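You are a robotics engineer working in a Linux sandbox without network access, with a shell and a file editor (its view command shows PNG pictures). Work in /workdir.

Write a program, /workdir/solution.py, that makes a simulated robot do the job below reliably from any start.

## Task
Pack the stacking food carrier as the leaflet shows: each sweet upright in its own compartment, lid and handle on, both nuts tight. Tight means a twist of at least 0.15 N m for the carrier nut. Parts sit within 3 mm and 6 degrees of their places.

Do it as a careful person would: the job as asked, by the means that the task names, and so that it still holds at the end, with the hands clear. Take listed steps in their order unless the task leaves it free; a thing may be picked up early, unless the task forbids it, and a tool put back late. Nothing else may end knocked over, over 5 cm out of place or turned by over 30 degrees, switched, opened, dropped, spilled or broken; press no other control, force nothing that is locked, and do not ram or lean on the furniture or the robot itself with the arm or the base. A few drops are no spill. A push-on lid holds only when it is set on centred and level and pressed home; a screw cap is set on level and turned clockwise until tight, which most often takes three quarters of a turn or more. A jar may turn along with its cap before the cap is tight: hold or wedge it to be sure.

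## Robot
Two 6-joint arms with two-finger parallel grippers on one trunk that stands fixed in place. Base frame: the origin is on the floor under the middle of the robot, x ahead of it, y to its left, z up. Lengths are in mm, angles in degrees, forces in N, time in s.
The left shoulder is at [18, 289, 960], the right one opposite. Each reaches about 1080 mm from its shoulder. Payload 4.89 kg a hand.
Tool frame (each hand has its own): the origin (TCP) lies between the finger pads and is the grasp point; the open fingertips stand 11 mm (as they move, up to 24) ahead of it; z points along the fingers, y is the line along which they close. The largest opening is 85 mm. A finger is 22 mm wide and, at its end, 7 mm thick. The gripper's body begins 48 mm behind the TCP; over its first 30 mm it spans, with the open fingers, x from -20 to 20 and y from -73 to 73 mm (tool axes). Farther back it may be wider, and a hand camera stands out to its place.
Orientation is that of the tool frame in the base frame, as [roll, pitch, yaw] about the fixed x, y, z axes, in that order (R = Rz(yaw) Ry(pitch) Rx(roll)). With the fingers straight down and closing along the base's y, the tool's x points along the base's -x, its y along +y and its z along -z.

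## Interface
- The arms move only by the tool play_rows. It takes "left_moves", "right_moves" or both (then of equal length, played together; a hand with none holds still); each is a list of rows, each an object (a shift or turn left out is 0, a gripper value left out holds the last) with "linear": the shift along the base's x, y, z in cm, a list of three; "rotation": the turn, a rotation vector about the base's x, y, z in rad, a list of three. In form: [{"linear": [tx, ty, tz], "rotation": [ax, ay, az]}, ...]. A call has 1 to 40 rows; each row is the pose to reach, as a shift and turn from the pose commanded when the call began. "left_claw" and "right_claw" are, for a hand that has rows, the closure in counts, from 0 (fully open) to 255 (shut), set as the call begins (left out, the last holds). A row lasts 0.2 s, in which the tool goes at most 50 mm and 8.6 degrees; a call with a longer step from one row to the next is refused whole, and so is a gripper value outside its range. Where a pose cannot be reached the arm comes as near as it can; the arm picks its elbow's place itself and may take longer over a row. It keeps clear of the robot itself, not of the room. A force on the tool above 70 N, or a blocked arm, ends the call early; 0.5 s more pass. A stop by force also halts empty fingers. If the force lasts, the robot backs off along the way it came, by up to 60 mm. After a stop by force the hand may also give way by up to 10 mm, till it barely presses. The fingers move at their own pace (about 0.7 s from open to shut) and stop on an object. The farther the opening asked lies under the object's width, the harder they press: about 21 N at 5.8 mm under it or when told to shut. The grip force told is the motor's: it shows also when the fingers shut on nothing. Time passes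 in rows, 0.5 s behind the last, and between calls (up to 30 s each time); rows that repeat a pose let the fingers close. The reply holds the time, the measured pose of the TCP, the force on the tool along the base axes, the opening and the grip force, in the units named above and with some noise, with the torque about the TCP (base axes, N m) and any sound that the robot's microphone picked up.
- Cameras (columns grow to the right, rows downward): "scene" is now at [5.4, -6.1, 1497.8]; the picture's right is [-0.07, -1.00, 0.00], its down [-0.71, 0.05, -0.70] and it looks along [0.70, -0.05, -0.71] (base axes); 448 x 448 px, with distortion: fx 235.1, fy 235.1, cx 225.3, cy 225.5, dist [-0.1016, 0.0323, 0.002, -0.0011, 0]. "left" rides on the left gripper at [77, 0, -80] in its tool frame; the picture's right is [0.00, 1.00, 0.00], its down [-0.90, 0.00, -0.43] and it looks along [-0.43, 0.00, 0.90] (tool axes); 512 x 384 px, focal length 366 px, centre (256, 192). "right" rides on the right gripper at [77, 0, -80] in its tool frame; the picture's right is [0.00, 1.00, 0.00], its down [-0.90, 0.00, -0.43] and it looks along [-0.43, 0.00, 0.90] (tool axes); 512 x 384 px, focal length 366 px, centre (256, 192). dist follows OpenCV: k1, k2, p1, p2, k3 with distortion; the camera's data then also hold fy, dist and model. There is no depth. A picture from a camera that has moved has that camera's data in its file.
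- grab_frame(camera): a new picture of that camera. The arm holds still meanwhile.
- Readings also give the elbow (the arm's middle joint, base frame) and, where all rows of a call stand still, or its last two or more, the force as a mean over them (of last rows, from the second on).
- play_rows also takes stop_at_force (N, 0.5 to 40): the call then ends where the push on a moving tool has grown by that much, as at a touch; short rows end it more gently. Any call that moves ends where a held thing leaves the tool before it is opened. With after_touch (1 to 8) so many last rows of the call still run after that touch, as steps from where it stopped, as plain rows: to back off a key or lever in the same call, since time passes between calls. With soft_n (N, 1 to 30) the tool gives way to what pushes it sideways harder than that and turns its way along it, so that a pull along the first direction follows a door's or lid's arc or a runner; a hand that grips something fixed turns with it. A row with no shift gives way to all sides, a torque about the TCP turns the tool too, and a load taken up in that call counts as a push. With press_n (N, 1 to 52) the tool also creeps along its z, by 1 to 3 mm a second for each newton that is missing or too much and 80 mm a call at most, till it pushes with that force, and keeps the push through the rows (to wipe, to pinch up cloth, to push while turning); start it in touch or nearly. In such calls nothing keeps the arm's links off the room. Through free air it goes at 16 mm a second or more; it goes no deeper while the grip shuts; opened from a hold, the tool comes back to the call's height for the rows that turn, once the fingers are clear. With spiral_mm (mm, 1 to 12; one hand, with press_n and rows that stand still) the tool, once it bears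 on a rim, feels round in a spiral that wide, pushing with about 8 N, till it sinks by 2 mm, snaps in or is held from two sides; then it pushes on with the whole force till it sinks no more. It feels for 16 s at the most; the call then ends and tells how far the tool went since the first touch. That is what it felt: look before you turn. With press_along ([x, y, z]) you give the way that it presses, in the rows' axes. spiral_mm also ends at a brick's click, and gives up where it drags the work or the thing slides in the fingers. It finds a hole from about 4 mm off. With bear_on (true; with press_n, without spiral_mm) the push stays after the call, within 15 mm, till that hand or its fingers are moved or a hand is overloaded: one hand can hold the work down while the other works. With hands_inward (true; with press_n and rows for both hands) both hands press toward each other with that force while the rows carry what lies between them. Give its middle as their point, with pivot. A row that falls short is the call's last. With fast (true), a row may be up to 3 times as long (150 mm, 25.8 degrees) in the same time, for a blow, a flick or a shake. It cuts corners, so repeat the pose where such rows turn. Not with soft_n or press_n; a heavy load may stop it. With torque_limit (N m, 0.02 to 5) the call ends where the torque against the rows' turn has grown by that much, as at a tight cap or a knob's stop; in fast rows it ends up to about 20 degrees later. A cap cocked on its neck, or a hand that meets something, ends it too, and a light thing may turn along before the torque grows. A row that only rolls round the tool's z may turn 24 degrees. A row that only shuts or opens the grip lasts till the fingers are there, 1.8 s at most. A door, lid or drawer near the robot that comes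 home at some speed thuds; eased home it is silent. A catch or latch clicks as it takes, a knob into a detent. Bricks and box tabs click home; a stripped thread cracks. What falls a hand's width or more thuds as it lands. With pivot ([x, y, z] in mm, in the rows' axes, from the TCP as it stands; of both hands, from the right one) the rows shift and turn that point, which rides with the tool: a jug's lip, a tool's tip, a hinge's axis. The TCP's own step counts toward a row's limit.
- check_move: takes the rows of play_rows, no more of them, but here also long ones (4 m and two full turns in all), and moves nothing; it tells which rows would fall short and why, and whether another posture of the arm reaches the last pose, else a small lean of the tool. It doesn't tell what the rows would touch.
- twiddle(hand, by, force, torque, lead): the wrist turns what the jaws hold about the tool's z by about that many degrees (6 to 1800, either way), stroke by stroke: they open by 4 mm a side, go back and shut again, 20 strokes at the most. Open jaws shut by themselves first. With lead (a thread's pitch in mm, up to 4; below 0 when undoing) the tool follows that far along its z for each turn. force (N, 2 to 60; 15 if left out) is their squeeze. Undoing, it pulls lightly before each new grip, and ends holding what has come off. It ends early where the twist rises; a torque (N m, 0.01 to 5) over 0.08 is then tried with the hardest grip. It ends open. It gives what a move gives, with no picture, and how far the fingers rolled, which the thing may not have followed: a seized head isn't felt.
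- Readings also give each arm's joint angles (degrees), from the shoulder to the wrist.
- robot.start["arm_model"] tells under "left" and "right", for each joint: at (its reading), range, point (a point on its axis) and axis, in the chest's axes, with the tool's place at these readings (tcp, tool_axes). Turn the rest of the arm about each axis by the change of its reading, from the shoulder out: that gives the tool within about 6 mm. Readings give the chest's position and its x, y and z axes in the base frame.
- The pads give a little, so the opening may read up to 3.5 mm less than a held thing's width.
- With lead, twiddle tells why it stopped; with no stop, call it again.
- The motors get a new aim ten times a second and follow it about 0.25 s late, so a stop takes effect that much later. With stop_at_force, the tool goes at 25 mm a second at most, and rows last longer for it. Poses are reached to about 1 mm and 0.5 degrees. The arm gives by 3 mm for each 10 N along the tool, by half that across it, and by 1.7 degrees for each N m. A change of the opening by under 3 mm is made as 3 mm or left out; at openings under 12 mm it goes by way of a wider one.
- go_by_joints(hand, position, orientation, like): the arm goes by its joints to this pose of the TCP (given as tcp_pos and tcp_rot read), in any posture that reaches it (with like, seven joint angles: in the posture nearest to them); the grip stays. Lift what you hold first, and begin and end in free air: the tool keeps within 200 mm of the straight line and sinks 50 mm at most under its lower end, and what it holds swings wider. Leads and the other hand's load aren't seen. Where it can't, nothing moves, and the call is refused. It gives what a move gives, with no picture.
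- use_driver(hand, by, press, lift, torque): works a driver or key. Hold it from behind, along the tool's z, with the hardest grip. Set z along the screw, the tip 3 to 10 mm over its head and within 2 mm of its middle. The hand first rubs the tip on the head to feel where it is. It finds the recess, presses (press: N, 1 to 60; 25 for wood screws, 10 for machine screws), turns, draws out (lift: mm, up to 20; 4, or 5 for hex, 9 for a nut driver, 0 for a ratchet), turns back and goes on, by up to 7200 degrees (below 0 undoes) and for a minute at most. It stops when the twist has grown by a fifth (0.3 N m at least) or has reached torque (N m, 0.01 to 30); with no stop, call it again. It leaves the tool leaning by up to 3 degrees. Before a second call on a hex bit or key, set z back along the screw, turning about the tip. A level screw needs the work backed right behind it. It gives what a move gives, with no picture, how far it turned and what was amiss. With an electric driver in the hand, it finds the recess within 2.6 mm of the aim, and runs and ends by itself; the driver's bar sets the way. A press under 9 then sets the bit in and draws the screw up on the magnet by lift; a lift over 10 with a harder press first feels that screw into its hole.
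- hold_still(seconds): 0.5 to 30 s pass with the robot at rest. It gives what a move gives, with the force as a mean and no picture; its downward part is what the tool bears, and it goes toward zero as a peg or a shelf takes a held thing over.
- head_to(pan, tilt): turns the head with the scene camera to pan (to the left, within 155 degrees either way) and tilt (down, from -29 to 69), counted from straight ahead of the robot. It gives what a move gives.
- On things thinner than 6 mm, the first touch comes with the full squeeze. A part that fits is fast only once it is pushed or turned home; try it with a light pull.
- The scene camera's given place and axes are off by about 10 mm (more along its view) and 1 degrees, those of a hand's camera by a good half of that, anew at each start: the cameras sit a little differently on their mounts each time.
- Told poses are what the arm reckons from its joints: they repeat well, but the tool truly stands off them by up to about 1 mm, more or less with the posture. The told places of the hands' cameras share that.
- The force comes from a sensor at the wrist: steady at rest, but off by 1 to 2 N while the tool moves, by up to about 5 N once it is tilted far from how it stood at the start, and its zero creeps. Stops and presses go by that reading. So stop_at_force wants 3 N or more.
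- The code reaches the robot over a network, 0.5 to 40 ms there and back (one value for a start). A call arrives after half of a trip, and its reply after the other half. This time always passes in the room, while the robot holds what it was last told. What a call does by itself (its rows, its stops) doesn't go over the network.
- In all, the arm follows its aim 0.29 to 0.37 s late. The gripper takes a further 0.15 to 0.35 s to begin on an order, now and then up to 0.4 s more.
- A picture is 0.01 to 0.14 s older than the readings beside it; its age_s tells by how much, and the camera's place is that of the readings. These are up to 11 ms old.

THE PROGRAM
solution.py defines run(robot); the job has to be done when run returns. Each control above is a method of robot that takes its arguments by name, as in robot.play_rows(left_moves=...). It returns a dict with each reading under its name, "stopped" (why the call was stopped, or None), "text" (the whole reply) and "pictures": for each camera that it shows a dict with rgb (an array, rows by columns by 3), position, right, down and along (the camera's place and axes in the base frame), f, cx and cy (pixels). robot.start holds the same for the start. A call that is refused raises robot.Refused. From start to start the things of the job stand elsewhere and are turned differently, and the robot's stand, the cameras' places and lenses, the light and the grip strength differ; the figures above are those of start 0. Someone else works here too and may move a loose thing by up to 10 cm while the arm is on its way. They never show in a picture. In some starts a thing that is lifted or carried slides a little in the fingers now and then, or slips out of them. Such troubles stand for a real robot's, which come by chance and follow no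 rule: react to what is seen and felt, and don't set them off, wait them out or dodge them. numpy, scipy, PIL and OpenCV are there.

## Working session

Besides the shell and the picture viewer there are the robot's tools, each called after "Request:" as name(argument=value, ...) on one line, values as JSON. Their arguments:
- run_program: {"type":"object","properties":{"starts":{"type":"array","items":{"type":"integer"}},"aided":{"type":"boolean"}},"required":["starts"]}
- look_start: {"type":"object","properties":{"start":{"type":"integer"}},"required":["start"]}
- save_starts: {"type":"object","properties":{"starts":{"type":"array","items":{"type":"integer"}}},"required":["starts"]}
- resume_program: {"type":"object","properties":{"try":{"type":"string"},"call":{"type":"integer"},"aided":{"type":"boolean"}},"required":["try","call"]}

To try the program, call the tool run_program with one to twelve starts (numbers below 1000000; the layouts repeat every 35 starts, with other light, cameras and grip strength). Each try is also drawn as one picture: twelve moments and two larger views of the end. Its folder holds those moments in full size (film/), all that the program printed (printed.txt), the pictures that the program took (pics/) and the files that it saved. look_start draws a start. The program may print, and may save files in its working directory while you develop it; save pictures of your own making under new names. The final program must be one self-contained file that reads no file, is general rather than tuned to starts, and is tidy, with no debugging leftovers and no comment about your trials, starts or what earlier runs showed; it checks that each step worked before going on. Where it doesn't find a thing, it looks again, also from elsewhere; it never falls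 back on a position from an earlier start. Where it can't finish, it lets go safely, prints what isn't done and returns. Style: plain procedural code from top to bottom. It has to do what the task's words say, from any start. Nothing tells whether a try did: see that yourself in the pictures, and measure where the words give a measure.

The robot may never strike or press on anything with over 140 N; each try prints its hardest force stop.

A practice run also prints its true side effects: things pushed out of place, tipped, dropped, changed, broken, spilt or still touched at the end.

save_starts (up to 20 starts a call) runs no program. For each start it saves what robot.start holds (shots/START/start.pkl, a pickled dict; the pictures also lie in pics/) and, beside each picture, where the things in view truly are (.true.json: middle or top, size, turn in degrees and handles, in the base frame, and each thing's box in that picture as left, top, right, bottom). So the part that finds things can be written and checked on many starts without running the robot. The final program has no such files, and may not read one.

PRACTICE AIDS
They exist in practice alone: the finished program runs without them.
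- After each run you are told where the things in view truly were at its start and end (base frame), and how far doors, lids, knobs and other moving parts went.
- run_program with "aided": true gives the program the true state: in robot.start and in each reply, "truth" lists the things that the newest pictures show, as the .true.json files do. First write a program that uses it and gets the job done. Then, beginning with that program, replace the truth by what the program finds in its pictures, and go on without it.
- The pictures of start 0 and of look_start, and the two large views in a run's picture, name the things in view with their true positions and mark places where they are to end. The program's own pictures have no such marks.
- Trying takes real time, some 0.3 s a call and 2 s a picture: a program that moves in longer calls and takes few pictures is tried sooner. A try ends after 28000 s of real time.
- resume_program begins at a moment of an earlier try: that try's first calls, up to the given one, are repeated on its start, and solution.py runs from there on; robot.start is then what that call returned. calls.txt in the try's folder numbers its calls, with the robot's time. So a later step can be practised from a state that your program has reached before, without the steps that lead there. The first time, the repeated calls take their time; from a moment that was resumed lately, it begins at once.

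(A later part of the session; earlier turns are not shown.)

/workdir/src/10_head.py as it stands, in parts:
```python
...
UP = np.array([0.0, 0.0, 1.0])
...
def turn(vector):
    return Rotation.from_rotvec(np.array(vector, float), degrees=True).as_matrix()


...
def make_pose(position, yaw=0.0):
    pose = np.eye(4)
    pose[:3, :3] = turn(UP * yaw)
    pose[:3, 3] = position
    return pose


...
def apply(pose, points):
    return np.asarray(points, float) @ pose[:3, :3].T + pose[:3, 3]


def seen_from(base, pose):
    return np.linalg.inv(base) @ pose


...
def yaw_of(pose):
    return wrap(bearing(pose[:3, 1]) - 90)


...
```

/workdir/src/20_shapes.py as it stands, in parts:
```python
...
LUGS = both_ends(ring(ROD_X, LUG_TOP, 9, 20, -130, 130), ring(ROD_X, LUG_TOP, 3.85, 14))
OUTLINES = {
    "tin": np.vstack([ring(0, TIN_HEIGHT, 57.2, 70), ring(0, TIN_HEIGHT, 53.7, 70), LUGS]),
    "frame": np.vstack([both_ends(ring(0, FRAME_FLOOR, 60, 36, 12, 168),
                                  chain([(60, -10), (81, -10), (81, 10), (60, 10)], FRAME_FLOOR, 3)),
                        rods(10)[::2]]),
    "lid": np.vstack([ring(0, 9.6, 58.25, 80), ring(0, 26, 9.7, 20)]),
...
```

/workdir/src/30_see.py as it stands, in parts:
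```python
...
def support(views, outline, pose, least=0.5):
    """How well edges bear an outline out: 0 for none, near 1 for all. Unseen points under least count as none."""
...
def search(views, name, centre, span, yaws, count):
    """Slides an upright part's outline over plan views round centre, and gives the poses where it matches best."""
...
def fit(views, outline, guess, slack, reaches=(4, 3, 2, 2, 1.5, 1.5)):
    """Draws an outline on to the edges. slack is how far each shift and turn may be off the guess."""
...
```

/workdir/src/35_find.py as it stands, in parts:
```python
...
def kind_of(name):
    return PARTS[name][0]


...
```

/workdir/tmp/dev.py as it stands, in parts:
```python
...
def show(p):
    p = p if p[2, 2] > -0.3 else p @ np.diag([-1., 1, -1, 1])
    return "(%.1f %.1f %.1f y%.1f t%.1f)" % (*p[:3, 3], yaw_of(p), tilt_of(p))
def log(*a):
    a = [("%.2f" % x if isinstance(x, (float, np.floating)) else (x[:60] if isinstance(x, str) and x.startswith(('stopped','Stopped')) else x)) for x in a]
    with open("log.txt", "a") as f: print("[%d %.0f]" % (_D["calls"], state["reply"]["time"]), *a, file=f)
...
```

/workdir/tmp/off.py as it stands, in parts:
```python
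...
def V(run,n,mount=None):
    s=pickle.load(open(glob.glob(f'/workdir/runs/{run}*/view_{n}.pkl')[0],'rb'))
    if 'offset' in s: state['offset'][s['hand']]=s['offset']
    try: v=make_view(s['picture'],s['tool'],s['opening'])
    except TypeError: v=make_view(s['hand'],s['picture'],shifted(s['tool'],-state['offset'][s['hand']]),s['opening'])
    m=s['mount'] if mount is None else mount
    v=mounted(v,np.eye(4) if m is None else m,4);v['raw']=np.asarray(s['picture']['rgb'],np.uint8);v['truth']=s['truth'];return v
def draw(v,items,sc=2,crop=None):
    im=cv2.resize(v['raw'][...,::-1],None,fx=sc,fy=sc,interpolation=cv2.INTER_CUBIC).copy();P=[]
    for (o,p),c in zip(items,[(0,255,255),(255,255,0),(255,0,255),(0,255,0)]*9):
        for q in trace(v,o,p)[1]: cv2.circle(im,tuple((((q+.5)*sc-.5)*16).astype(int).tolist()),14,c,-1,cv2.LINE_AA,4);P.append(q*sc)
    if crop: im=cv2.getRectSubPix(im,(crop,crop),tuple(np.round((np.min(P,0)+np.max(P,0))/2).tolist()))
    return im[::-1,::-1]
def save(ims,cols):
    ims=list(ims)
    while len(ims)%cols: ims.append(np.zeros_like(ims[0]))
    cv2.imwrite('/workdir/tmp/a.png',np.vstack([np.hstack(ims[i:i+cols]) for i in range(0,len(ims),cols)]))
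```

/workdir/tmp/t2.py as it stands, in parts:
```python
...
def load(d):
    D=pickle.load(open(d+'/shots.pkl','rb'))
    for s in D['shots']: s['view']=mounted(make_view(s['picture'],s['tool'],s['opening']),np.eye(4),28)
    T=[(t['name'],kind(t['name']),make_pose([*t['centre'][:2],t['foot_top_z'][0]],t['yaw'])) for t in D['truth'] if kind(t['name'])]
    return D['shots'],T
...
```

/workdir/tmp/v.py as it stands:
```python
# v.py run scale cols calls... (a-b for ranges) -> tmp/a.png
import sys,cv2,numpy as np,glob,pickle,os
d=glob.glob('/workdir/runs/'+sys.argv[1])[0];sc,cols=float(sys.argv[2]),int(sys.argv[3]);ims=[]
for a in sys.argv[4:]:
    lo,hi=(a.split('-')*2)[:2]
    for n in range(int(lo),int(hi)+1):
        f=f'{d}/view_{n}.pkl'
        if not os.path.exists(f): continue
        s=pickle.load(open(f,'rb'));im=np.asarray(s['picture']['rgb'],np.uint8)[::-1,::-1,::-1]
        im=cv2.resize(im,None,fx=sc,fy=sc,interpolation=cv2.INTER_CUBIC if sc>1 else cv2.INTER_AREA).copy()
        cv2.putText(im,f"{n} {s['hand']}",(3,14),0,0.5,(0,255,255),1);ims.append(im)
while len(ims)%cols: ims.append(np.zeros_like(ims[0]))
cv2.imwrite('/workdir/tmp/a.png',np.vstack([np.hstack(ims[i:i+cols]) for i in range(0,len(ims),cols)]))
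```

Request:
run_program(starts=[1,2,3,4,5,7], aided=true)

```text
start 1: the program ran to its end; ended at 1306 s after 560 calls; force stops 0; side effects: none; picture: runs/022_start1/film.png
truly, at the start (base frame, mm): carrier frame middle [942.0, -29.0, 803.0], turned 41.0 degrees; blue carrier tin middle [779.0, 216.0, 746.0], turned -54.0 degrees; yellow carrier tin middle [800.0, 346.0, 746.0], turned -54.0 degrees; white carrier tin middle [921.0, 193.0, 746.0], turned -54.0 degrees; carrier lid middle [942.0, 324.0, 738.0], turned -99.0 degrees; carrier handle middle [966.0, -261.0, 751.0], turned -90.0 degrees; green jelly mould middle [743.0, -197.0, 738.0], turned -90.0 degrees; green jelly mould middle [743.0, -263.0, 738.0], turned -90.0 degrees; green jelly mould middle [933.0, -462.0, 734.0], turned 141.0 degrees; green jelly mould middle [743.0, -395.0, 738.0], turned -90.0 degrees; pink jelly mould middle [811.0, -197.0, 738.0], turned -90.0 degrees; pink jelly mould middle [811.0, -263.0, 738.0], turned -90.0 degrees; pink jelly mould middle [779.0, -458.0, 734.0], turned 3.0 degrees; pink jelly mould middle [797.0, -331.0, 738.0], turned 136.0 degrees; layer cake middle [888.0, -211.0, 737.0], turned -90.0 degrees; layer cake middle [904.0, -308.0, 737.0], turned 22.0 degrees
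truly, at the end (base frame, mm): carrier frame middle [784.0, -127.0, 803.0], turned -35.0 degrees; blue carrier tin middle [784.0, -127.0, 750.0], turned 145.0 degrees; yellow carrier tin middle [784.0, -127.0, 794.0], turned -36.0 degrees; white carrier tin middle [784.0, -126.0, 838.0], turned -35.0 degrees; carrier lid middle [784.0, -126.0, 868.0], turned 168.0 degrees; carrier handle middle [784.0, -126.0, 892.0], turned -35.0 degrees; carrier nut middle [842.0, -168.0, 878.0], turned -77.0 degrees; carrier nut middle [726.0, -86.0, 877.0], turned 173.0 degrees
Trouble: the nut isn't where it was.
Trouble: the nut isn't where it was.
Trouble: the carrier isn't where it was.
sim 1306 real 1709 calls 560

start 2: the program ran to its end; ended at 759 s after 333 calls; force stops 0; side effects: none; picture: runs/022_start2/film.png
truly, at the start (base frame, mm): carrier frame middle [729.0, 53.0, 803.0], turned 12.0 degrees; blue carrier tin middle [674.0, 294.0, 746.0], turned -46.0 degrees; yellow carrier tin middle [677.0, 426.0, 746.0], turned -46.0 degrees; white carrier tin middle [818.0, 290.0, 746.0], turned -46.0 degrees; carrier lid middle [821.0, 422.0, 738.0], turned -91.0 degrees; carrier handle middle [880.0, -212.0, 751.0], turned -92.0 degrees; green jelly mould middle [643.0, -147.0, 738.0], turned -90.0 degrees; green jelly mould middle [856.0, -410.0, 734.0], turned -52.0 degrees; green jelly mould middle [643.0, -279.0, 738.0], turned -90.0 degrees; green jelly mould middle [790.0, -332.0, 738.0], turned 100.0 degrees; pink jelly mould middle [711.0, -147.0, 738.0], turned -90.0 degrees; pink jelly mould middle [643.0, -202.0, 738.0], turned 113.0 degrees; pink jelly mould middle [695.0, -267.0, 738.0], turned -163.0 degrees; pink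 jelly mould middle [632.0, -331.0, 738.0], turned 106.0 degrees; layer cake middle [788.0, -161.0, 737.0], turned -90.0 degrees; layer cake middle [857.0, -334.0, 737.0], turned 23.0 degrees
truly, at the end (base frame, mm): carrier frame middle [728.0, 47.0, 803.0], turned 14.0 degrees; blue carrier tin middle [728.0, 47.0, 750.0], turned 14.0 degrees; yellow carrier tin middle [727.0, 47.0, 794.0], turned 15.0 degrees; white carrier tin middle [728.0, 46.0, 838.0], turned 15.0 degrees; carrier lid middle [821.0, 422.0, 738.0], turned -91.0 degrees; carrier handle middle [880.0, -212.0, 751.0], turned -92.0 degrees; layer cake middle [707.0, -153.0, 737.0], turned -79.0 degrees; layer cake middle [857.0, -334.0, 737.0], turned 23.0 degrees; carrier nut middle [684.0, -360.0, 731.0], turned -156.0 degrees; carrier nut middle [757.0, -413.0, 727.0], turned 180.0 degrees; brown tin tray middle [748.0, 358.0, 726.0], turned -91.0 degrees
Trouble: the blue tin didn't come down on its place.
Trouble: the blue tin didn't come down on its place.
Trouble: the cake doesn't sit in the fingers.
sim 759 real 904 calls 333

start 3: the program ran to its end; ended at 1253 s after 542 calls; force stops 0; side effects: none; picture: runs/022_start3/film.png
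truly, at the start (base frame, mm): carrier frame middle [909.0, 86.0, 803.0], turned -90.0 degrees; blue carrier tin middle [743.0, 312.0, 746.0], turned -46.0 degrees; yellow carrier tin middle [745.0, 444.0, 746.0], turned -46.0 degrees; white carrier tin middle [887.0, 309.0, 746.0], turned -46.0 degrees; carrier lid middle [889.0, 441.0, 738.0], turned -91.0 degrees; carrier handle middle [916.0, -211.0, 751.0], turned -90.0 degrees; green jelly mould middle [693.0, -147.0, 738.0], turned -90.0 degrees; green jelly mould middle [693.0, -213.0, 738.0], turned -90.0 degrees; green jelly mould middle [693.0, -279.0, 738.0], turned -90.0 degrees; green jelly mould middle [687.0, -352.0, 738.0], turned -128.0 degrees; pink jelly mould middle [761.0, -147.0, 738.0], turned -90.0 degrees; pink jelly mould middle [752.0, -224.0, 738.0], turned 115.0 degrees; pink jelly mould middle [804.0, -409.0, 734.0], turned -164.0 degrees; pink jelly mould middle [770.0, -292.0, 738.0], turned 117.0 degrees; layer cake middle [838.0, -161.0, 737.0], turned -90.0 degrees; layer cake middle [844.0, -259.0, 737.0], turned -41.0 degrees
truly, at the end (base frame, mm): carrier frame middle [792.0, 5.0, 803.0], turned -92.0 degrees; blue carrier tin middle [792.0, 5.0, 750.0], turned -91.0 degrees; yellow carrier tin middle [792.0, 4.0, 794.0], turned -92.0 degrees; white carrier tin middle [792.0, 4.0, 838.0], turned -92.0 degrees; carrier lid middle [792.0, 5.0, 868.0], turned -121.0 degrees; carrier handle middle [792.0, 5.0, 891.0], turned -92.0 degrees; carrier nut middle [789.0, -66.0, 877.0], turned -129.0 degrees; carrier nut middle [794.0, 76.0, 877.0], turned 99.0 degrees
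Trouble: the fingers missed the nut.
sim 1252 real 1542 calls 542

start 4: the program ran to its end; ended at 862 s after 384 calls; force stops 0; side effects: none; picture: runs/022_start4/film.png
truly, at the start (base frame, mm): carrier frame middle [919.0, 114.0, 803.0], turned 58.0 degrees; blue carrier tin middle [802.0, 339.0, 746.0], turned -39.0 degrees; yellow carrier tin middle [788.0, 471.0, 746.0], turned -39.0 degrees; white carrier tin middle [945.0, 354.0, 746.0], turned -39.0 degrees; carrier lid middle [932.0, 485.0, 738.0], turned -84.0 degrees; carrier handle middle [955.0, -141.0, 751.0], turned -86.0 degrees; green jelly mould middle [728.0, -93.0, 738.0], turned -86.0 degrees; green jelly mould middle [915.0, -202.0, 738.0], turned 100.0 degrees; green jelly mould middle [735.0, -176.0, 738.0], turned -132.0 degrees; green jelly mould middle [846.0, -297.0, 738.0], turned 26.0 degrees; pink jelly mould middle [795.0, -89.0, 738.0], turned -86.0 degrees; pink jelly mould middle [819.0, -191.0, 738.0], turned 102.0 degrees; pink jelly mould middle [780.0, -284.0, 738.0], turned 24.0 degrees; pink jelly mould middle [732.0, -361.0, 734.0], turned -65.0 degrees; layer cake middle [873.0, -97.0, 737.0], turned -86.0 degrees; layer cake middle [956.0, -279.0, 737.0], turned 170.0 degrees
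truly, at the end (base frame, mm): carrier frame middle [756.0, 57.0, 803.0], turned 58.0 degrees; blue carrier tin middle [757.0, 57.0, 750.0], turned 58.0 degrees; yellow carrier tin middle [756.0, 56.0, 794.0], turned -121.0 degrees; white carrier tin middle [757.0, 57.0, 838.0], turned 58.0 degrees; carrier lid middle [932.0, 485.0, 738.0], turned -84.0 degrees; carrier handle middle [955.0, -141.0, 751.0], turned -86.0 degrees; layer cake middle [739.0, 68.0, 833.0], turned -122.0 degrees; layer cake middle [956.0, -279.0, 737.0], turned 170.0 degrees; carrier nut middle [834.0, -361.0, 727.0], turned -102.0 degrees; carrier nut middle [727.0, -282.0, 731.0], turned 67.0 degrees
Trouble: the cake or a part beside it isn't in its place.
Trouble: the cake didn't come down on its place.
Trouble: no hand can bring the cake.
sim 862 real 1034 calls 384

start 5: the program ran to its end; ended at 613 s after 249 calls; force stops 0; side effects: none; picture: runs/022_start5/film.png
truly, at the start (base frame, mm): carrier frame middle [805.0, 7.0, 803.0], turned -109.0 degrees; blue carrier tin middle [714.0, 245.0, 746.0], turned -45.0 degrees; yellow carrier tin middle [713.0, 377.0, 746.0], turned -45.0 degrees; white carrier tin middle [858.0, 246.0, 746.0], turned -45.0 degrees; carrier lid middle [857.0, 378.0, 738.0], turned -90.0 degrees; carrier handle middle [916.0, -245.0, 751.0], turned -87.0 degrees; green jelly mould middle [690.0, -191.0, 738.0], turned -87.0 degrees; green jelly mould middle [693.0, -257.0, 738.0], turned -87.0 degrees; green jelly mould middle [696.0, -323.0, 738.0], turned -87.0 degrees; green jelly mould middle [702.0, -461.0, 734.0], turned -1.0 degrees; pink jelly mould middle [758.0, -188.0, 738.0], turned -87.0 degrees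; pink jelly mould middle [761.0, -254.0, 738.0], turned -87.0 degrees; pink jelly mould middle [776.0, -334.0, 738.0], turned -101.0 degrees; pink jelly mould middle [785.0, -462.0, 734.0], turned 56.0 degrees; layer cake middle [836.0, -199.0, 737.0], turned -87.0 degrees; layer cake middle [846.0, -280.0, 737.0], turned -28.0 degrees
truly, at the end (base frame, mm): carrier frame middle [780.0, -17.0, 803.0], turned -109.0 degrees; blue carrier tin middle [779.0, -17.0, 750.0], turned -109.0 degrees; yellow carrier tin middle [713.0, 377.0, 746.0], turned -45.0 degrees; white carrier tin middle [858.0, 246.0, 746.0], turned -45.0 degrees; carrier lid middle [857.0, 378.0, 738.0], turned -90.0 degrees; carrier handle middle [916.0, -245.0, 751.0], turned -87.0 degrees; green jelly mould middle [806.0, -5.0, 746.0], turned -105.0 degrees; green jelly mould middle [792.0, -44.0, 746.0], turned 12.0 degrees; pink jelly mould middle [758.0, -188.0, 738.0], turned -87.0 degrees; pink jelly mould middle [761.0, -254.0, 738.0], turned -87.0 degrees; pink jelly mould middle [776.0, -334.0, 738.0], turned -101.0 degrees; pink jelly mould middle [785.0, -462.0, 734.0], turned 56.0 degrees; layer cake middle [836.0, -199.0, 737.0], turned -87.0 degrees; layer cake middle [846.0, -280.0, 737.0], turned -28.0 degrees; carrier nut middle [854.0, -436.0, 727.0], turned -151.0 degrees
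Trouble: the green jelly or a part beside it isn't in its place.
Trouble: no green jelly was found.
Trouble: no green jelly was found.
sim 613 real 740 calls 249

start 7: the program ran to its end; ended at 1049 s after 462 calls; force stops 0; side effects: none; picture: runs/022_start7/film.png
truly, at the start (base frame, mm): carrier frame middle [580.0, 462.0, 803.0], turned 59.0 degrees; blue carrier tin middle [396.0, 561.0, 746.0], turned -3.0 degrees; yellow carrier tin middle [309.0, 659.0, 746.0], turned -3.0 degrees; white carrier tin middle [504.0, 656.0, 746.0], turned -3.0 degrees; carrier lid middle [416.0, 755.0, 738.0], turned -48.0 degrees; carrier handle middle [845.0, 357.0, 751.0], turned -43.0 degrees; green jelly mould middle [647.0, 236.0, 738.0], turned -43.0 degrees; green jelly mould middle [696.0, 191.0, 738.0], turned -43.0 degrees; green jelly mould middle [744.0, 147.0, 738.0], turned -43.0 degrees; green jelly mould middle [818.0, 131.0, 738.0], turned 3.0 degrees; pink jelly mould middle [693.0, 286.0, 738.0], turned -43.0 degrees; pink jelly mould middle [832.0, 39.0, 734.0], turned 113.0 degrees; pink jelly mould middle [790.0, 197.0, 738.0], turned -43.0 degrees; pink jelly mould middle [945.0, 277.0, 738.0], turned -42.0 degrees; layer cake middle [755.0, 333.0, 737.0], turned -43.0 degrees; layer cake middle [842.0, 246.0, 737.0], turned -88.0 degrees
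truly, at the end (base frame, mm): carrier frame middle [583.0, 460.0, 803.0], turned 53.0 degrees; blue carrier tin middle [582.0, 459.0, 750.0], turned 53.0 degrees; yellow carrier tin middle [584.0, 461.0, 794.0], turned -127.0 degrees; white carrier tin middle [583.0, 460.0, 838.0], turned 53.0 degrees; carrier lid middle [583.0, 461.0, 868.0], turned -98.0 degrees; carrier handle middle [583.0, 461.0, 891.0], turned 53.0 degrees; carrier nut middle [540.0, 403.0, 877.0], turned -88.0 degrees; carrier nut middle [625.0, 517.0, 877.0], turned -5.0 degrees; brown tin tray middle [406.0, 658.0, 726.0], turned -48.0 degrees
sim 1049 real 1401 calls 462
```

```bash
cd /workdir && for d in runs/02[2-7]*; do echo == $d; grep -E "TROUBLE|STOP|SOUND|twist|Error" $d/log.txt | grep -v "torque grew" | cut -c1-170; done
```

```text
== runs/022_start1
[472 1071] twist 0.23 ['fingers rolled: 36.0', 'strokes: 1']
[473 1086] twist 0.18 ['fingers rolled: 36.0', 'strokes: 1']
[474 1102] twist 0.16 ['fingers rolled: 36.0', 'strokes: 2']
[479 1116] twist 0.23 ['fingers rolled: 36.0', 'strokes: 1']
[480 1116] STOP the twist at the wrist rose to the torque asked for
[480 1130] twist 0.18 ['fingers rolled: 0.0', 'strokes: 2', 'stopped: the twist at the wrist rose to the torque asked for']
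[494 1152] STOP the twist at the wrist rose to the torque asked for
[494 1166] twist 0.23 ['fingers rolled: 0.0', 'strokes: 2', 'stopped: the twist at the wrist rose to the torque asked for']
[502 1182] TROUBLE the nut isn't where it was
[522 1214] TROUBLE the nut isn't where it was
[552 1276] twist 0.23 ['fingers rolled: 36.0', 'strokes: 2']
[553 1276] STOP the twist at the wrist rose to the torque asked for
[553 1292] twist 0.18 ['fingers rolled: 16.0', 'strokes: 2', 'stopped: the twist at the wrist rose to the torque asked for']
[559 1302] TROUBLE the carrier isn't where it was
== runs/022_start2
[58 139] TROUBLE the blue tin didn't come down on its place
[63 155] TROUBLE the blue tin didn't come down on its place
[332 755] TROUBLE the cake doesn't sit in the fingers
== runs/022_start3
[386 876] TROUBLE the fingers missed the nut
[501 1116] STOP the twist at the wrist rose to the torque asked for
[501 1132] twist 0.23 ['fingers rolled: 23.0', 'strokes: 2', 'stopped: the twist at the wrist rose to the torque asked for']
[519 1171] twist 0.23 ['fingers rolled: 36.0', 'strokes: 1']
[520 1179] twist 0.18 ['fingers rolled: 36.0', 'strokes: 1']
[521 1179] STOP the twist at the wrist rose to the torque asked for
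[521 1202] twist 0.16 ['fingers rolled: 14.0', 'strokes: 2', 'stopped: the twist at the wrist rose to the torque asked for']
[535 1225] STOP the twist at the wrist rose to the torque asked for
[535 1238] twist 0.23 ['fingers rolled: 0.0', 'strokes: 2', 'stopped: the twist at the wrist rose to the torque asked for']
== runs/022_start4
[299 682] TROUBLE the cake or a part beside it isn't in its place
[357 806] TROUBLE the cake didn't come down on its place
[383 852] TROUBLE no hand can bring the cake
== runs/022_start5
[155 374] TROUBLE the green jelly or a part beside it isn't in its place
[202 461] TROUBLE no green jelly was found
[248 581] TROUBLE no green jelly was found
== runs/022_start7
[414 896] STOP the twist at the wrist rose to the torque asked for
[414 911] twist 0.23 ['fingers rolled: 16.0', 'strokes: 2', 'stopped: the twist at the wrist rose to the torque asked for']
[434 954] twist 0.23 ['fingers rolled: 36.0', 'strokes: 1']
[435 962] twist 0.18 ['fingers rolled: 36.0', 'strokes: 1']
[436 970] twist 0.16 ['fingers rolled: 36.0', 'strokes: 1']
[439 979] twist 0.23 ['fingers rolled: 36.0', 'strokes: 1']
[440 979] STOP the twist at the wrist rose to the torque asked for
[440 993] twist 0.18 ['fingers rolled: 5.0', 'strokes: 2', 'stopped: the twist at the wrist rose to the torque asked for']
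[455 1018] STOP the twist at the wrist rose to the torque asked for
[455 1032] twist 0.23 ['fingers rolled: 0.0', 'strokes: 2', 'stopped: the twist at the wrist rose to the torque asked for']
```

```bash
cd /workdir && cat > rg.sh <<'EOF'
#!/bin/bash
# rg.sh run from to [exclude]: log lines between two call numbers
d=$(ls -d /workdir/runs/$1 | head -1)
awk -v a=$2 -v b=$3 '{n=substr($1,2)+0} n>=a && n<=b' $d/log.txt | grep -v -E "checkpoint|${4:-zzz}" | sed -E 's/stopped in row ([0-9]+) \([a-z]+ hand\): the force on the tool changed? ?/TOUCH\1/; s/stopped in row ([0-9]+) \([a-z]+ hand\): the torque grew by the amount?/TORQUE\1/; s/\.0([],) ])/\1/g; s/ +/ /g; s/ t0\)/)/g; s/\[ /[/g' | cut -c1-${W:-170}
EOF
chmod +x rg.sh; echo 1; ./rg.sh 022_start1 395 560 "STOP|survey|plan"; echo 2; ./rg.sh 022_start2 0 63;  ./rg.sh 022_start2 318 333; echo 3; ./rg.sh 022_start3 378 386
```

```text
1
[395 893] entry None [0.78 -0.41 2.65] [0.7 0. 0.2]
[396 894] down None [-0.1 -0.1 2.55] [0.7 0.2 -0.1]
[397 895] seat TOUCH5[-0.4 -0.1 -0.35] [0.7 0.3 0.8]
[403 907] seated nut (-0.9 -1.3 0.7 y0) 0.83
[403 907] seated nut (-0.6 -1.2 0.8 y0) 0.84
[405 911] take right nut (831.9 4 875.9 y41.1) (832.4 4.5 875.9 y41.1) 0.86
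[408 916] grip 25.9 39.4 (833 4.2 903.9 y41 t0.1)
[410 920] stroke 175.98 None 0.49 (832 4.2 903.5 y-135.2 t0.2) [-1.3 -0.5 0.1] [-0.06 0.27 0. ] 10.0
[414 930] stroke 310.09 None 1.35 (833 4.6 903.1 y-134.9 t0.2) [0.7 0.4 0.5] [-0.06 0.11 -0.01] 7.2
[418 940] stroke 309.97 None 2.21 (832.9 4.3 902.4 y-135.2 t0.1) [1.3 0.9 2.4] [-0.11 0.08 0.01] 6.5
[422 949] stroke 310.12 None 3.07 (833 4.3 901.2 y-135 t0.1) [0.5 0.9 0.4] [-0.12 0.08 0.01] 9.1
[426 958] stroke 310.15 None 3.94 (833 4.2 900.1 y-135.2 t0.1) [0.5 0.8 0.5] [-0.12 0.05 0.02] 7.0
[430 968] stroke 310.16 None 4.80 (833.1 4.4 899 y-134.9 t0.1) [0.7 0. 0.6] [-0.04 0.13 0. ] 6.5
[436 981] seated nut (-0.9 -1.2 1 y-0) 0.90
[436 981] seated nut (-0.2 -1.2 1.2 y-0) 0.82
[438 984] take right nut (726 -88.4 875.9 y40.9) (726 -88.4 875.8 y40.9) 0.80
[441 990] grip 25.6 40 (726.2 -88.4 904.3 y41 t0.2)
[443 994] stroke 179.96 None 0.50 (725.3 -89.1 903.8 y-139 t0.2) [-2.2 0.5 0.3] [-0.18 0.2 -0.01] 10.1
[447 1004] stroke 310.08 None 1.36 (726.2 -88.6 903 y-138.8 t0.2) [1.1 0.5 0.4] [-0.11 0.14 0. ] 11.6
[451 1013] stroke 309.99 None 2.22 (725.9 -88.6 902.3 y-139.1 t0.1) [0.7 0.7 0.8] [-0.12 0.08 -0.01] 7.6
[455 1023] stroke 310.13 None 3.08 (725.4 -88.9 901.4 y-138.9 t0.3) [0.3 1.1 0.5] [-0.13 0.09 0. ] 6.2
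[459 1032] stroke 310.03 None 3.95 (725.8 -88.6 900 y-138.8 t0.1) [0.8 0.7 0.1] [-0.07 0.15 -0.01] 9.2
[463 1042] stroke 309.96 None 4.81 (725.7 -88.4 900.4 y-139.3 t0.3) [0.9 0.9 3.4] [-0.13 0.11 0. ] 11.4
[467 1054] stroke 310.69 None 5.67 (725.8 -88.6 898.2 y-138.9 t0.2) [0.6 1.4 -1.4] [-0.15 0.11 -0.05] 6.1
[471 1065] stroke 309.78 TORQUE13 6.38 (725.7 -88.4 898.2 y-84 t0.1) [0.2 0.6 0.8] [-0.09 -0.01 -0.09] 10.0
[472 1071] twist 0.23 ['fingers rolled: 36.0', 'strokes: 1']
[473 1086] twist 0.18 ['fingers rolled: 36.0', 'strokes: 1']
[474 1102] twist 0.16 ['fingers rolled: 36.0', 'strokes: 2']
[478 1108] stroke 310.13 TORQUE3 6.44 (725.5 -88.1 898.4 y151 t1) [0.7 1.3 0.6] [-0.19 0.15 0. ] 10.4
[479 1116] twist 0.23 ['fingers rolled: 36.0', 'strokes: 1']
[480 1130] twist 0.18 ['fingers rolled: 0.0', 'strokes: 2', 'stopped: the twist at the wrist rose to the torque asked for']
[486 1140] seated nut (-0.8 -0.9 0.5 y-0) 0.90
[486 1140] seated nut (-0.5 -0.7 0.5 y-0) 0.78
[488 1144] take right nut (833.1 4.1 871.1 y40.9) (833.7 4.2 871.1 y40.9) 0.91
[491 1150] grip 25.2 40 (833.5 4.1 899.5 y41 t0.3)
[493 1152] stroke 176.06 TORQUE4 4.89 (833.7 4 899.5 y8 t0.5) [0.8 0.6 0.7] [-0.03 0.13 -0.07] 14.4
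[494 1166] twist 0.23 ['fingers rolled: 0.0', 'strokes: 2', 'stopped: the twist at the wrist rose to the torque asked for']
[500 1178] seated nut (-1 -0.9 1 y0) 0.86
[500 1178] seated nut (-0.3 -0.7 1.3 y0) 0.78
[502 1182] TROUBLE the nut isn't where it was
[522 1214] TROUBLE the nut isn't where it was
[542 1245] take right nut (726.2 -87.8 869.5 y40.6) (726.2 -87.8 869.4 y40.6) 0.75
[545 1250] grip 25.9 39.6 (725.6 -88 897.5 y40.7 t0.2)
[547 1255] stroke 179.63 None 6.93 (725.2 -87.7 897.6 y-138.6 t0.1) [-0.2 0.9 1.2] [0. 0.2 0.04] 10.7
[551 1262] stroke 309.99 TORQUE2 6.95 (724.9 -88 897.8 y163.5 t0.2) [0.2 -0.1 0.8] [-0.13 0.09 -0.08] 13.3
[552 1276] twist 0.23 ['fingers rolled: 36.0', 'strokes: 2']
[553 1292] twist 0.18 ['fingers rolled: 16.0', 'strokes: 2', 'stopped: the twist at the wrist rose to the torque asked for']
[559 1302] TROUBLE the carrier isn't where it was
2
[11 20] mount [-3.97 5.62 4.04] [0.37 -0.22 -0.44] [3, 3, 3, 3, 3] [0.21 0.54] [723.96 723.95 724.15]
[11 20] mount [-3.97 5.66 4.06] [0.38 -0.22 -0.46] [3, 3, 3, 3, 3] [0.2 0.53] [723.97 723.97 724.19]
[26 48] mount [-1.22 -4.9 -0.81] [0.01 -0.22 0.27] [6, 6, 5, 6, 5] [0.18 0.59] [720.34 724.25 724.7 720.14 724.64 724.56]
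[26 48] mount [-1.2 -4.88 -0.81] [0.01 -0.23 0.27] [6, 6, 5, 6, 5] [0.17 0.62] [720.36 724.28 724.7 720.13 724.64 724.58]
[26 48] survey 720.00 [('tray', 90, '(748.5 357.4 720 y88.6)'), ('tray', 73, '(748 -246 720 y90.1)'), ('blue tin', 95, '(674.7 294 724 y133.6)'), ('yellow tin', 92, '(677
[26 48] frame place (728.2 45.7 720 y12.4)
[29 85] take left frame (729.4 52.4 720 y12.4) (729.4 52.2 720 y12.7) 0.89
[33 92] grip 5.9 28.5 (660.2 36 869.7 y-77.4 t0.1)
[37 97] plan blue tin left 0.36 (624.1 272 772 y-66.4) (721 -9 776.4 y-7.6)
[41 105] carrier left frame (728 46.3 719.7 y12.5) frame (728 46.3 720 y12.5) 0.84 0.73
[43 111] take left blue tin (674.7 294 724 y133.6) (674.6 293.8 724 y133.6) 0.93
[47 117] grip 4 26.4 (624.4 271.5 771.9 y-66.3 t0.1)
[49 121] in hand [0.38 0.27 0.02] [0.58 -0.47 0.04] 0.11 [-0.34 0.01 5.64] [0.26 0.51 0.01] 0.41
[50 123] over [0. 0. 0.] [-0.48 -0.38 0.21] [-0.24 0.15 0.07]
[51 124] entry TOUCH6 [-0.47 0.04 125.46] [0.1 -0.1 -0.4]
[53 126] in hand [0.11 0.19 -0.02] [0.08 0.15 0.04] 0.37 [-0.54 -0.6 11.1 ] [-2.58 5.01 -0.37] 0.50
[55 129] over [0. 0. 0.] [0.64 0.29 0.17] [0.18 -0.19 0.07]
[56 131] entry None [0.58 -0.32 118.77] [0.2 0.3 -0.9]
[57 136] down None [0.1 -0.1 6.57] [-0.3 -0.3 -0.8]
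[58 139] seat TOUCH12[-0.2 -0.2 -4.83] [0.6 -0.2 -0.4]
[58 139] TROUBLE the blue tin didn't come down on its place
[60 143] in hand [0.12 -0.34 -0.01] [-0.28 0.68 -0.17] 0.54 [0.07 -0.34 0.23] [-0.78 0.76 -0.23] 0.54
[62 152] down None [0.79 0.41 5. ] [0. 0.3 -0.8]
[63 155] seat None [-0.81 -0.19 -3.9 ] [0.1 -0.7 2.2]
[63 155] TROUBLE the blue tin didn't come down on its place
[320 728] seated white tin (0.5 -0.5 0.1 y0) 0.84
[320 728] carrier left white tin (728.2 46.5 816.5 y14.5) frame (727.5 46.6 720 y14.6) 0.84 0.62
[320 728] plan cake right 4.62 (783 -160 751 y-0 t10) (724.8 59.7 847.2 y104.5 t10)
[325 741] carrier right white tin (728 46.4 816.1 y14.7) frame (727.8 47.1 720 y14.6) 0.83 0.81
[327 745] take right cake (788.5 -160 724 y90) (788.9 -160.9 723.9 y90) 0.93
[330 750] grip 54.7 0 (783.6 -160.9 751.2 y0.1 t9.9)
[332 755] in hand [0.29 0. 0.03] [0.03 0.06 -0. ] -0.01 [-0.01 -0. -0.59] [-0.59 -20.37 0.13] 0.10
[332 755] TROUBLE the cake doesn't sit in the fingers
3
[381 863] seated nut (0.1 -0.4 0.2 y-0) 0.93
[381 863] plan nut right 0.22 (913.1 -340.1 754.2 y-2) (790.6 -65 906.1 y30.1)
[383 870] take right nut (913.1 -340.1 724 y88) (913.3 -340.7 724 y88) 0.94
[386 876] grip 0 22.1 (913.5 -340.2 753.8 y-2 t0.3)
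[386 876] TROUBLE the fingers missed the nut
```

```bash
cd /workdir && cat > tmp/tr.py <<'EOF'
# tr.py run from to words: truth in the views
import sys,glob,pickle,os
d=glob.glob('/workdir/runs/'+sys.argv[1])[0];last=None
for n in range(int(sys.argv[2]),int(sys.argv[3])+1):
    f=f'{d}/view_{n}.pkl'
    if os.path.exists(f):
        s=pickle.load(open(f,'rb'))
        t=' '.join('%s(%d %d %d y%d t%d)'%(t['name'].replace('carrier ','').split()[0],*t['centre'],t['yaw'],t.get('tilt',0)) for t in s['truth'] or [] if any(w in t['name'] for w in sys.argv[4:]))
        if t!=last: print(n,t)
        last=t
EOF
python tmp/tr.py 022_start1 430 560 nut frame handle; python tmp/tr.py 022_start3 460 560 nut frame handle;  ./rg.sh 022_start3 496 560 "STOP|seated|take|twist"; python tmp/tr.py 022_start7 375 470 nut frame handle; ./rg.sh 022_start7 410 560 "STOP|seated|take|twist"; python tmp/tr.py 022_start2 43 62 blue; grep -h "grip 5.9" runs/022*/log.txt;  python tmp/v.py '022_start2' 0.8 3 49-60
```

```text
434 frame(779 -42 803 y41 t0) handle(779 -41 891 y41 t0)
484 frame(779 -42 803 y41 t0) handle(779 -42 892 y41 t1)
498 frame(780 -42 803 y41 t0) handle(780 -42 892 y41 t1)
557 frame(784 -127 803 y-35 t0) handle(784 -126 892 y-35 t1)
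462 frame(791 5 803 y-90 t0) handle(791 5 891 y-90 t0)
505 frame(791 5 803 y-90 t0) handle(791 4 892 y-91 t0)
525 frame(791 5 803 y-91 t0) handle(791 5 891 y-91 t0)
539 frame(792 5 803 y-92 t0) handle(792 5 891 y-92 t0)
[496 1107] stroke 310.17 None 5.58 (789.2 -66.9 898.4 y-179.9 t0.2) [-1. 0.4 -0.4] [-0.01 0.03 0.05] 10.1
[500 1116] stroke 310.28 TORQUE11 6.17 (789.5 -66.8 898.4 y-79.4 t0.2) [-0.4 -0.4 -0.6] [0.07 0.08 -0.02] 9.1
[512 1152] grip 25.7 26.7 (790.8 75.4 899.5 y-90.9 t0.1)
[514 1155] stroke 79.82 None 5.12 (791.1 75.2 899.3 y-170.6 t0.1) [0.5 -0.9 -0.4] [0.11 0.03 0.03] 9.1
[518 1165] stroke 309.73 TORQUE12 5.74 (790.9 75.4 899.1 y-84 t0.2) [-0.2 -0.4 -0.2] [0.09 0.04 -0.01] 10.2
[532 1222] grip 25.7 26.8 (789.4 -66.8 898.9 y-91.1 t0.2)
[534 1225] stroke 88.85 TORQUE3 6.25 (789.2 -66.9 897.8 y-121.6 t0.1) [0.1 -1.3 -0.6] [0.12 0.01 -0.05] 13.0
376 frame(579 463 803 y59 t0) handle(579 463 891 y59 t0)
418 frame(578 463 803 y58 t0) handle(578 463 892 y58 t1)
422 frame(578 463 803 y58 t0) handle(578 463 892 y58 t1) nut(541 402 877 y-84 t0)
444 frame(578 463 803 y59 t0) handle(578 464 891 y58 t0)
459 frame(583 460 803 y53 t0) handle(583 461 891 y53 t0)
[413 896] stroke 310.12 TORQUE10 6.25 (542.1 402.5 898 y-23.3 t0.4) [0. 0.4 0.5] [-0.07 0.03 -0.06] 10.3
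[427 933] grip 25.6 34.9 (616.1 524.2 900.3 y57.9 t0.2)
[429 938] stroke 188.56 None 5.36 (615.9 524.3 899.6 y-130.8 t0.3) [0.4 0.1 2.8] [-0.06 0.04 0.04] 7.0
[433 947] stroke 309.89 TORQUE6 5.68 (616 524 898.9 y62.5 t0.2) [0.4 0.6 -0.3] [-0.06 -0.01 -0.06] 7.3
[438 972] stroke 85.62 TORQUE3 5.72 (616 524 898.9 y-57.4 t0.3) [0.6 0.7 0.2] [-0.09 0.07 -0.03] 8.4
[452 1016] grip 25.6 34.7 (541.4 402.7 897.8 y58.1 t0.1)
[454 1018] stroke 199.07 TORQUE3 6.29 (541.2 402.7 897.8 y44.5 t0.2) [0. 0.1 0.5] [0.01 0.03 -0.03] 10.5
43 blue(674 294 746 y-46 t0)
49 blue(757 42 913 y15 t0)
53 blue(757 42 918 y15 t0)
60 blue(686 267 927 y-44 t6)
[33 92] grip 5.9 28.5 (660.2 36.0 869.7 y-77.4 t0.1)
[32 93] grip 5.9 26.3 (909.7 157.5 869.8 y-0.4 t0.2)
```

View /workdir/tmp/a.png

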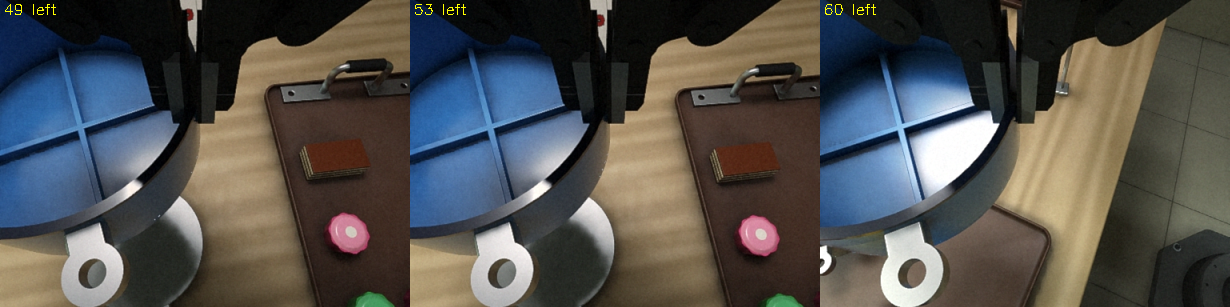

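```bash
cd /workdir && ./rg.sh 022_start4 265 384 "STOP|survey|carrier"; python tmp/tr.py 022_start4 285 384 cake; echo 5; ./rg.sh 022_start5 135 160 "STOP|survey|carrier"; python tmp/tr.py 022_start5 150 160 green blue; cat > tmp/t1.py <<'EOF'
exec(open('/workdir/tmp/off.py').read())
ims=[]
v=V('022_start2',49); p=make_pose([757,42,891],15)
p=fit([v],OUTLINES['tin'],p,[1,1,1,.5,.5,.5]);print(show(p),support([v],OUTLINES['tin'],p,.3),support([v],LUGS,p,.3))
ims.append(draw(v,[(OUTLINES['tin'],p)],2)[:, :768])
v=V('022_start5',155);ims.append(draw(v,[],2)[:,128:896])
save(ims,2)
EOF
OMP_NUM_THREADS=1 python tmp/t1.py
```

```text
[266 616] in hand [0.36 0.32 -0.07] [-0.07 0.57 0.41] 0.79 [0.48 0.4 1.94] [1.21 2.79 0.43] 0.84
[268 619] over [0. 0. 0.] [-0.35 0.22 -0.76] [0.12 -0.2 -0.01]
[269 620] entry None [-0.22 0.01 31.36] [-0.6 -0.2 -0.7]
[270 622] down None [-0.2 0.1 6.36] [-0.5 -0.1 -1.1]
[271 625] seat TOUCH10[0. -0.2 -0.14] [-1.4 0. 0.3]
[277 636] seated white tin (0.3 -0.5 -0.2 y-0.4) 0.81
[277 636] plan cake right 4.85 (876.7 -96.9 751 y4.3) (742.8 65.1 847.2 y-31.8)
[284 656] take right cake (873.7 -97.1 724 y94.3) (875.2 -96.7 724.1 y94.2) 0.71
[287 661] grip 55.5 1.6 (878 -96.3 751.2 y4 t0.1)
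[289 664] in hand [1.21 -0. 0.16] [0.02 0.59 0.04] 0.86 [-0.07 -0. 1.39] [0.03 -8.89 0.04] 0.91
[292 670] down None [-0.11 -0.24 6.38] [-0.2 0.2 0.3]
[293 672] seat None [0.29 0.26 0.18] [0.5 0.6 0.1]
[299 682] seated cake (0.1 2.7 0 y-0.1) 0.93
[299 682] TROUBLE the cake or a part beside it isn't in its place
[346 760] plan cake right 6.64 (958.1 -276.2 751 y80.2) (743 65 847.2 y-31.8)
[349 790] take right cake (957.6 -279.2 724 y170.2) (956.6 -276 723.9 y169.8) 0.64
[352 795] grip 56 0.9 (957 -272.8 751.8 y79.7 t0.2)
[354 800] in hand [-0.37 0. -0.03] [-0. -0. 0.] 0.03 [0.69 0. 6.71] [0.06 -2.09 0.01] 0.97
[357 806] down TOUCH13[0.26 -1.22 18.53] [1. 0.7 0.1]
[357 806] seat TOUCH13[0.26 -1.22 18.53] [1. 0.7 0.1]
[357 806] TROUBLE the cake didn't come down on its place
[359 810] in hand [-0.52 0. -0.02] [0.06 0.11 -0.03] 0.50 [-0.17 0. -0.57] [0.11 0.46 -0.01] 0.50
[362 820] down None [0.88 0.08 5.64] [-0.2 0.5 0.3]
[363 822] seat None [-0.52 -0.22 -0.46] [-0.4 0.8 0.3]
[383 852] plan cake right 26.09 (943.9 -64 751 y5 t10) (745.1 63.7 847.2 y148.2 t10)
[383 852] TROUBLE no hand can bring the cake
289 layer(765 51 909 y-122 t0) layer(956 -279 737 y170 t0)
297 layer(738 68 833 y-122 t0) layer(956 -279 737 y170 t0)
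354 layer(738 68 833 y-122 t0) layer(764 53 903 y58 t1)
359 layer(739 68 833 y-122 t0) layer(932 -255 916 y170 t0)
372 layer(739 68 833 y-122 t0) layer(956 -279 737 y170 t0)
5
[138 331] seated green jelly (0.9 0.2 1.2 y-0) 0.86
[138 331] seated green jelly (-2.2 1.4 1.8 y-0) 0.86
[138 331] seated green jelly (-1.2 1.3 1.2 y-0) 0.83
[138 331] plan green jelly right 4.00 (700.9 -458.6 757 y-77 t10) (791.3 -44.6 769.2 y-64.1 t10)
[140 340] take right green jelly (701.4 -461 720 y88) (701.5 -462.1 720 y88) 0.92
[143 346] grip 35.3 14.8 (700.5 -459.4 757.2 y-76.9 t9.8)
[145 350] in hand [-0.77 0.32 -0.11] [-0.13 -0.78 0. ] 0.82 [-0.39 0.22 -0.48] [0.57 -2.28 -0.05] 0.86
[148 359] down None [0.26 -0.73 6.1 ] [0. 0. -0.6]
[149 362] seat TOUCH10[0.26 -0.23 -0.2 ] [0.3 -0.1 0.5]
[155 374] seated green jelly (0.9 0.2 1.4 y-0) 0.85
[155 374] seated green jelly (-2.2 1.4 2.1 y-0) 0.86
[155 374] seated green jelly (-1.1 1.1 1.7 y-0) 0.84
[155 374] seated green jelly (1.4 1.7 2 y-0) 0.87
[155 374] TROUBLE the green jelly or a part beside it isn't in its place
153 blue(779 -17 750 y-109 t0) green(765 12 746 y-105 t0) green(806 -5 746 y-105 t0) green(749 -32 746 y-59 t0) green(792 -44 746 y12 t0)
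(757.6 42.2 890.6 y14.9 t0.0) 0.8583618740249443 0.9494946371973032
```

View /workdir/tmp/a.png

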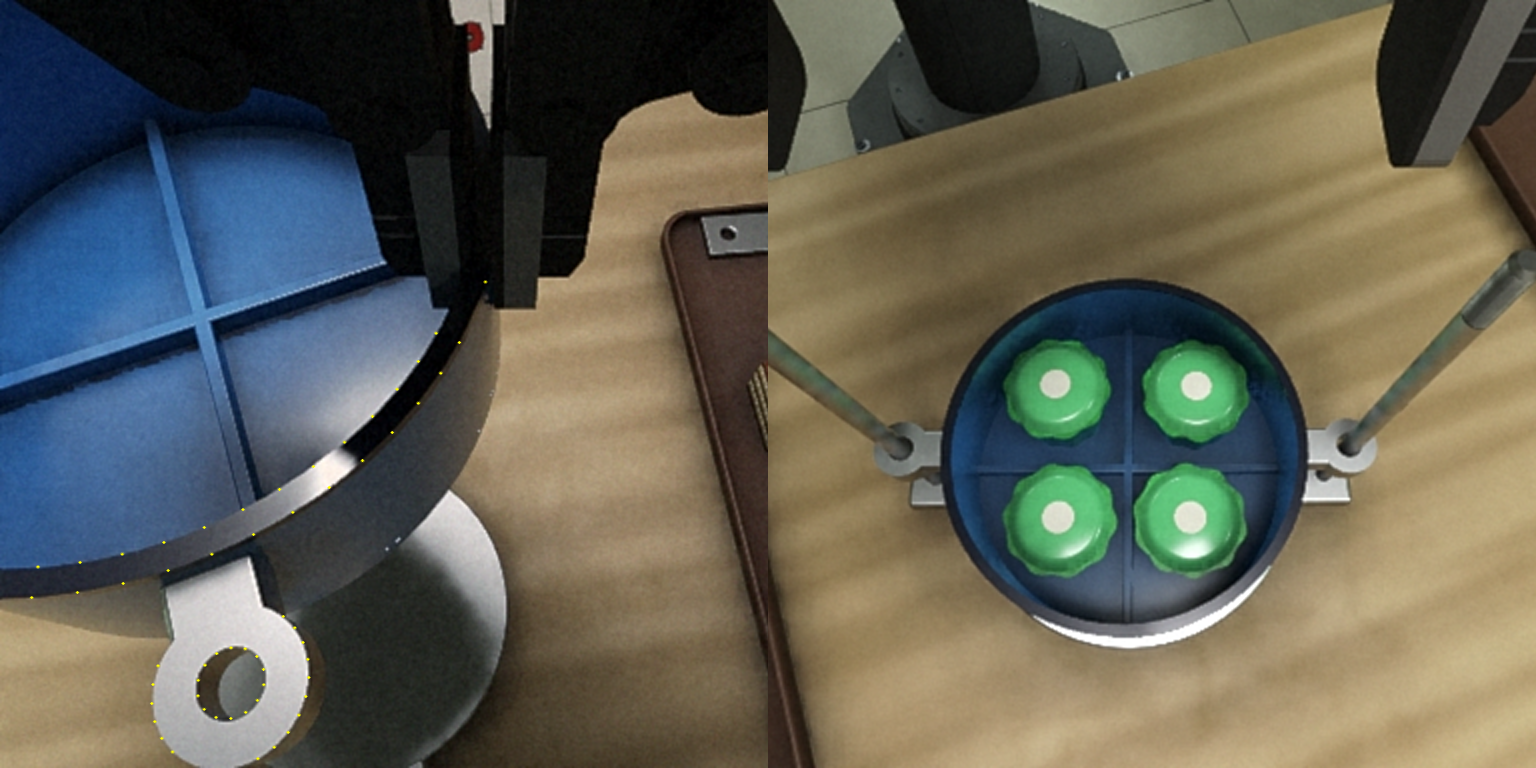

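```bash
cd /workdir && cat > tmp/t2.py <<'EOF'
exec(open('/workdir/tmp/off.py').read())
import re
num=lambda s:[float(x) for x in re.findall(r'-?\d+\.?\d*',s)]
for d in sorted(glob.glob('/workdir/runs/'+sys.argv[1]+'*')):
    run=d.split('/')[-1];L=open(d+'/log.txt').read().split('\n');print(run)
    for i,l in enumerate(L):
        if '] in hand' in l:
            tk=[x for x in L[:i] if '] take' in x][-1]; name=re.search(r'take \w+ (.*?) \(',tk).group(1)
            if not any(w in name for w in sys.argv[2:]): continue
            gr=[x for x in L[:i] if '] grip' in x][-1]; pl=[x for x in L[:i] if '] plan' in x][-1]
            n=int(num(l)[0]); v=V(run,n); k=kind_of(name)
            f=num(tk.split('(')[2]); g=num(gr.split('(')[1]); pv=V(run,int(num(tk)[0]))
            T=pv['tool'].copy();T[:3,3]=g[:3]; held=seen_from(T,make_pose([f[0],f[1],num(tk.split('(')[1])[2]],f[3]))
            h={'jelly':14,'cake':12.5,'tin':22,'nut':7,'lid':14,'handle':27}[k]
            tr=[t for t in v['truth'] if name.split()[0] in t['name'] and name.split()[-1] in t['name']]
            e=min([apply(np.linalg.inv(v['tool']),t['centre'])-apply(held,[0,0,h]) for t in tr]+[np.full(3,99.)],key=np.linalg.norm)
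            j=next((j for j in range(i,len(L)) if '] plan' in L[j] or 'TROUBLE' in L[j]),len(L))
            se=[x for x in L[i:j] if 'seated '+name in x]; ca=[x for x in L[i:j] if '] carrier' in x]; st=[x for x in L[i:j] if '] seat ' in x]
            if se and ca:
                s=num(se[-1].split('(')[1]); yaw=num(ca[-1].split('(')[1])[3]); ty=yaw_of(v['tool'])
                r=turn(UP*(yaw-ty))@s[:3]; m=turn(-UP*ty)@num(st[-1].split('[')[2])[:3]
                print(' ',n,name[:5],'lean%2.0f'%g[4],'held',np.round(held[:2,3],1),'true',np.round(e,1),'firm',np.round(num(l)[2:5],1),'%.2f %.2f'%(num(l)[8],num(l)[15]),'move',np.round(m,1),'end',np.round(r,1))
            else: print(' ',n,name,np.round(e,1))
EOF
OMP_NUM_THREADS=1 python tmp/t2.py 022 jelly cake blue | sed -E 's/ +/ /g; s/\[ /[/g'
```

```text
  File "/workdir/tmp/t2.py", line 20
    s=num(se[-1].split('(')[1]); yaw=num(ca[-1].split('(')[1])[3]); ty=yaw_of(v['tool'])
                                                                 ^
SyntaxError: unmatched ')'
```

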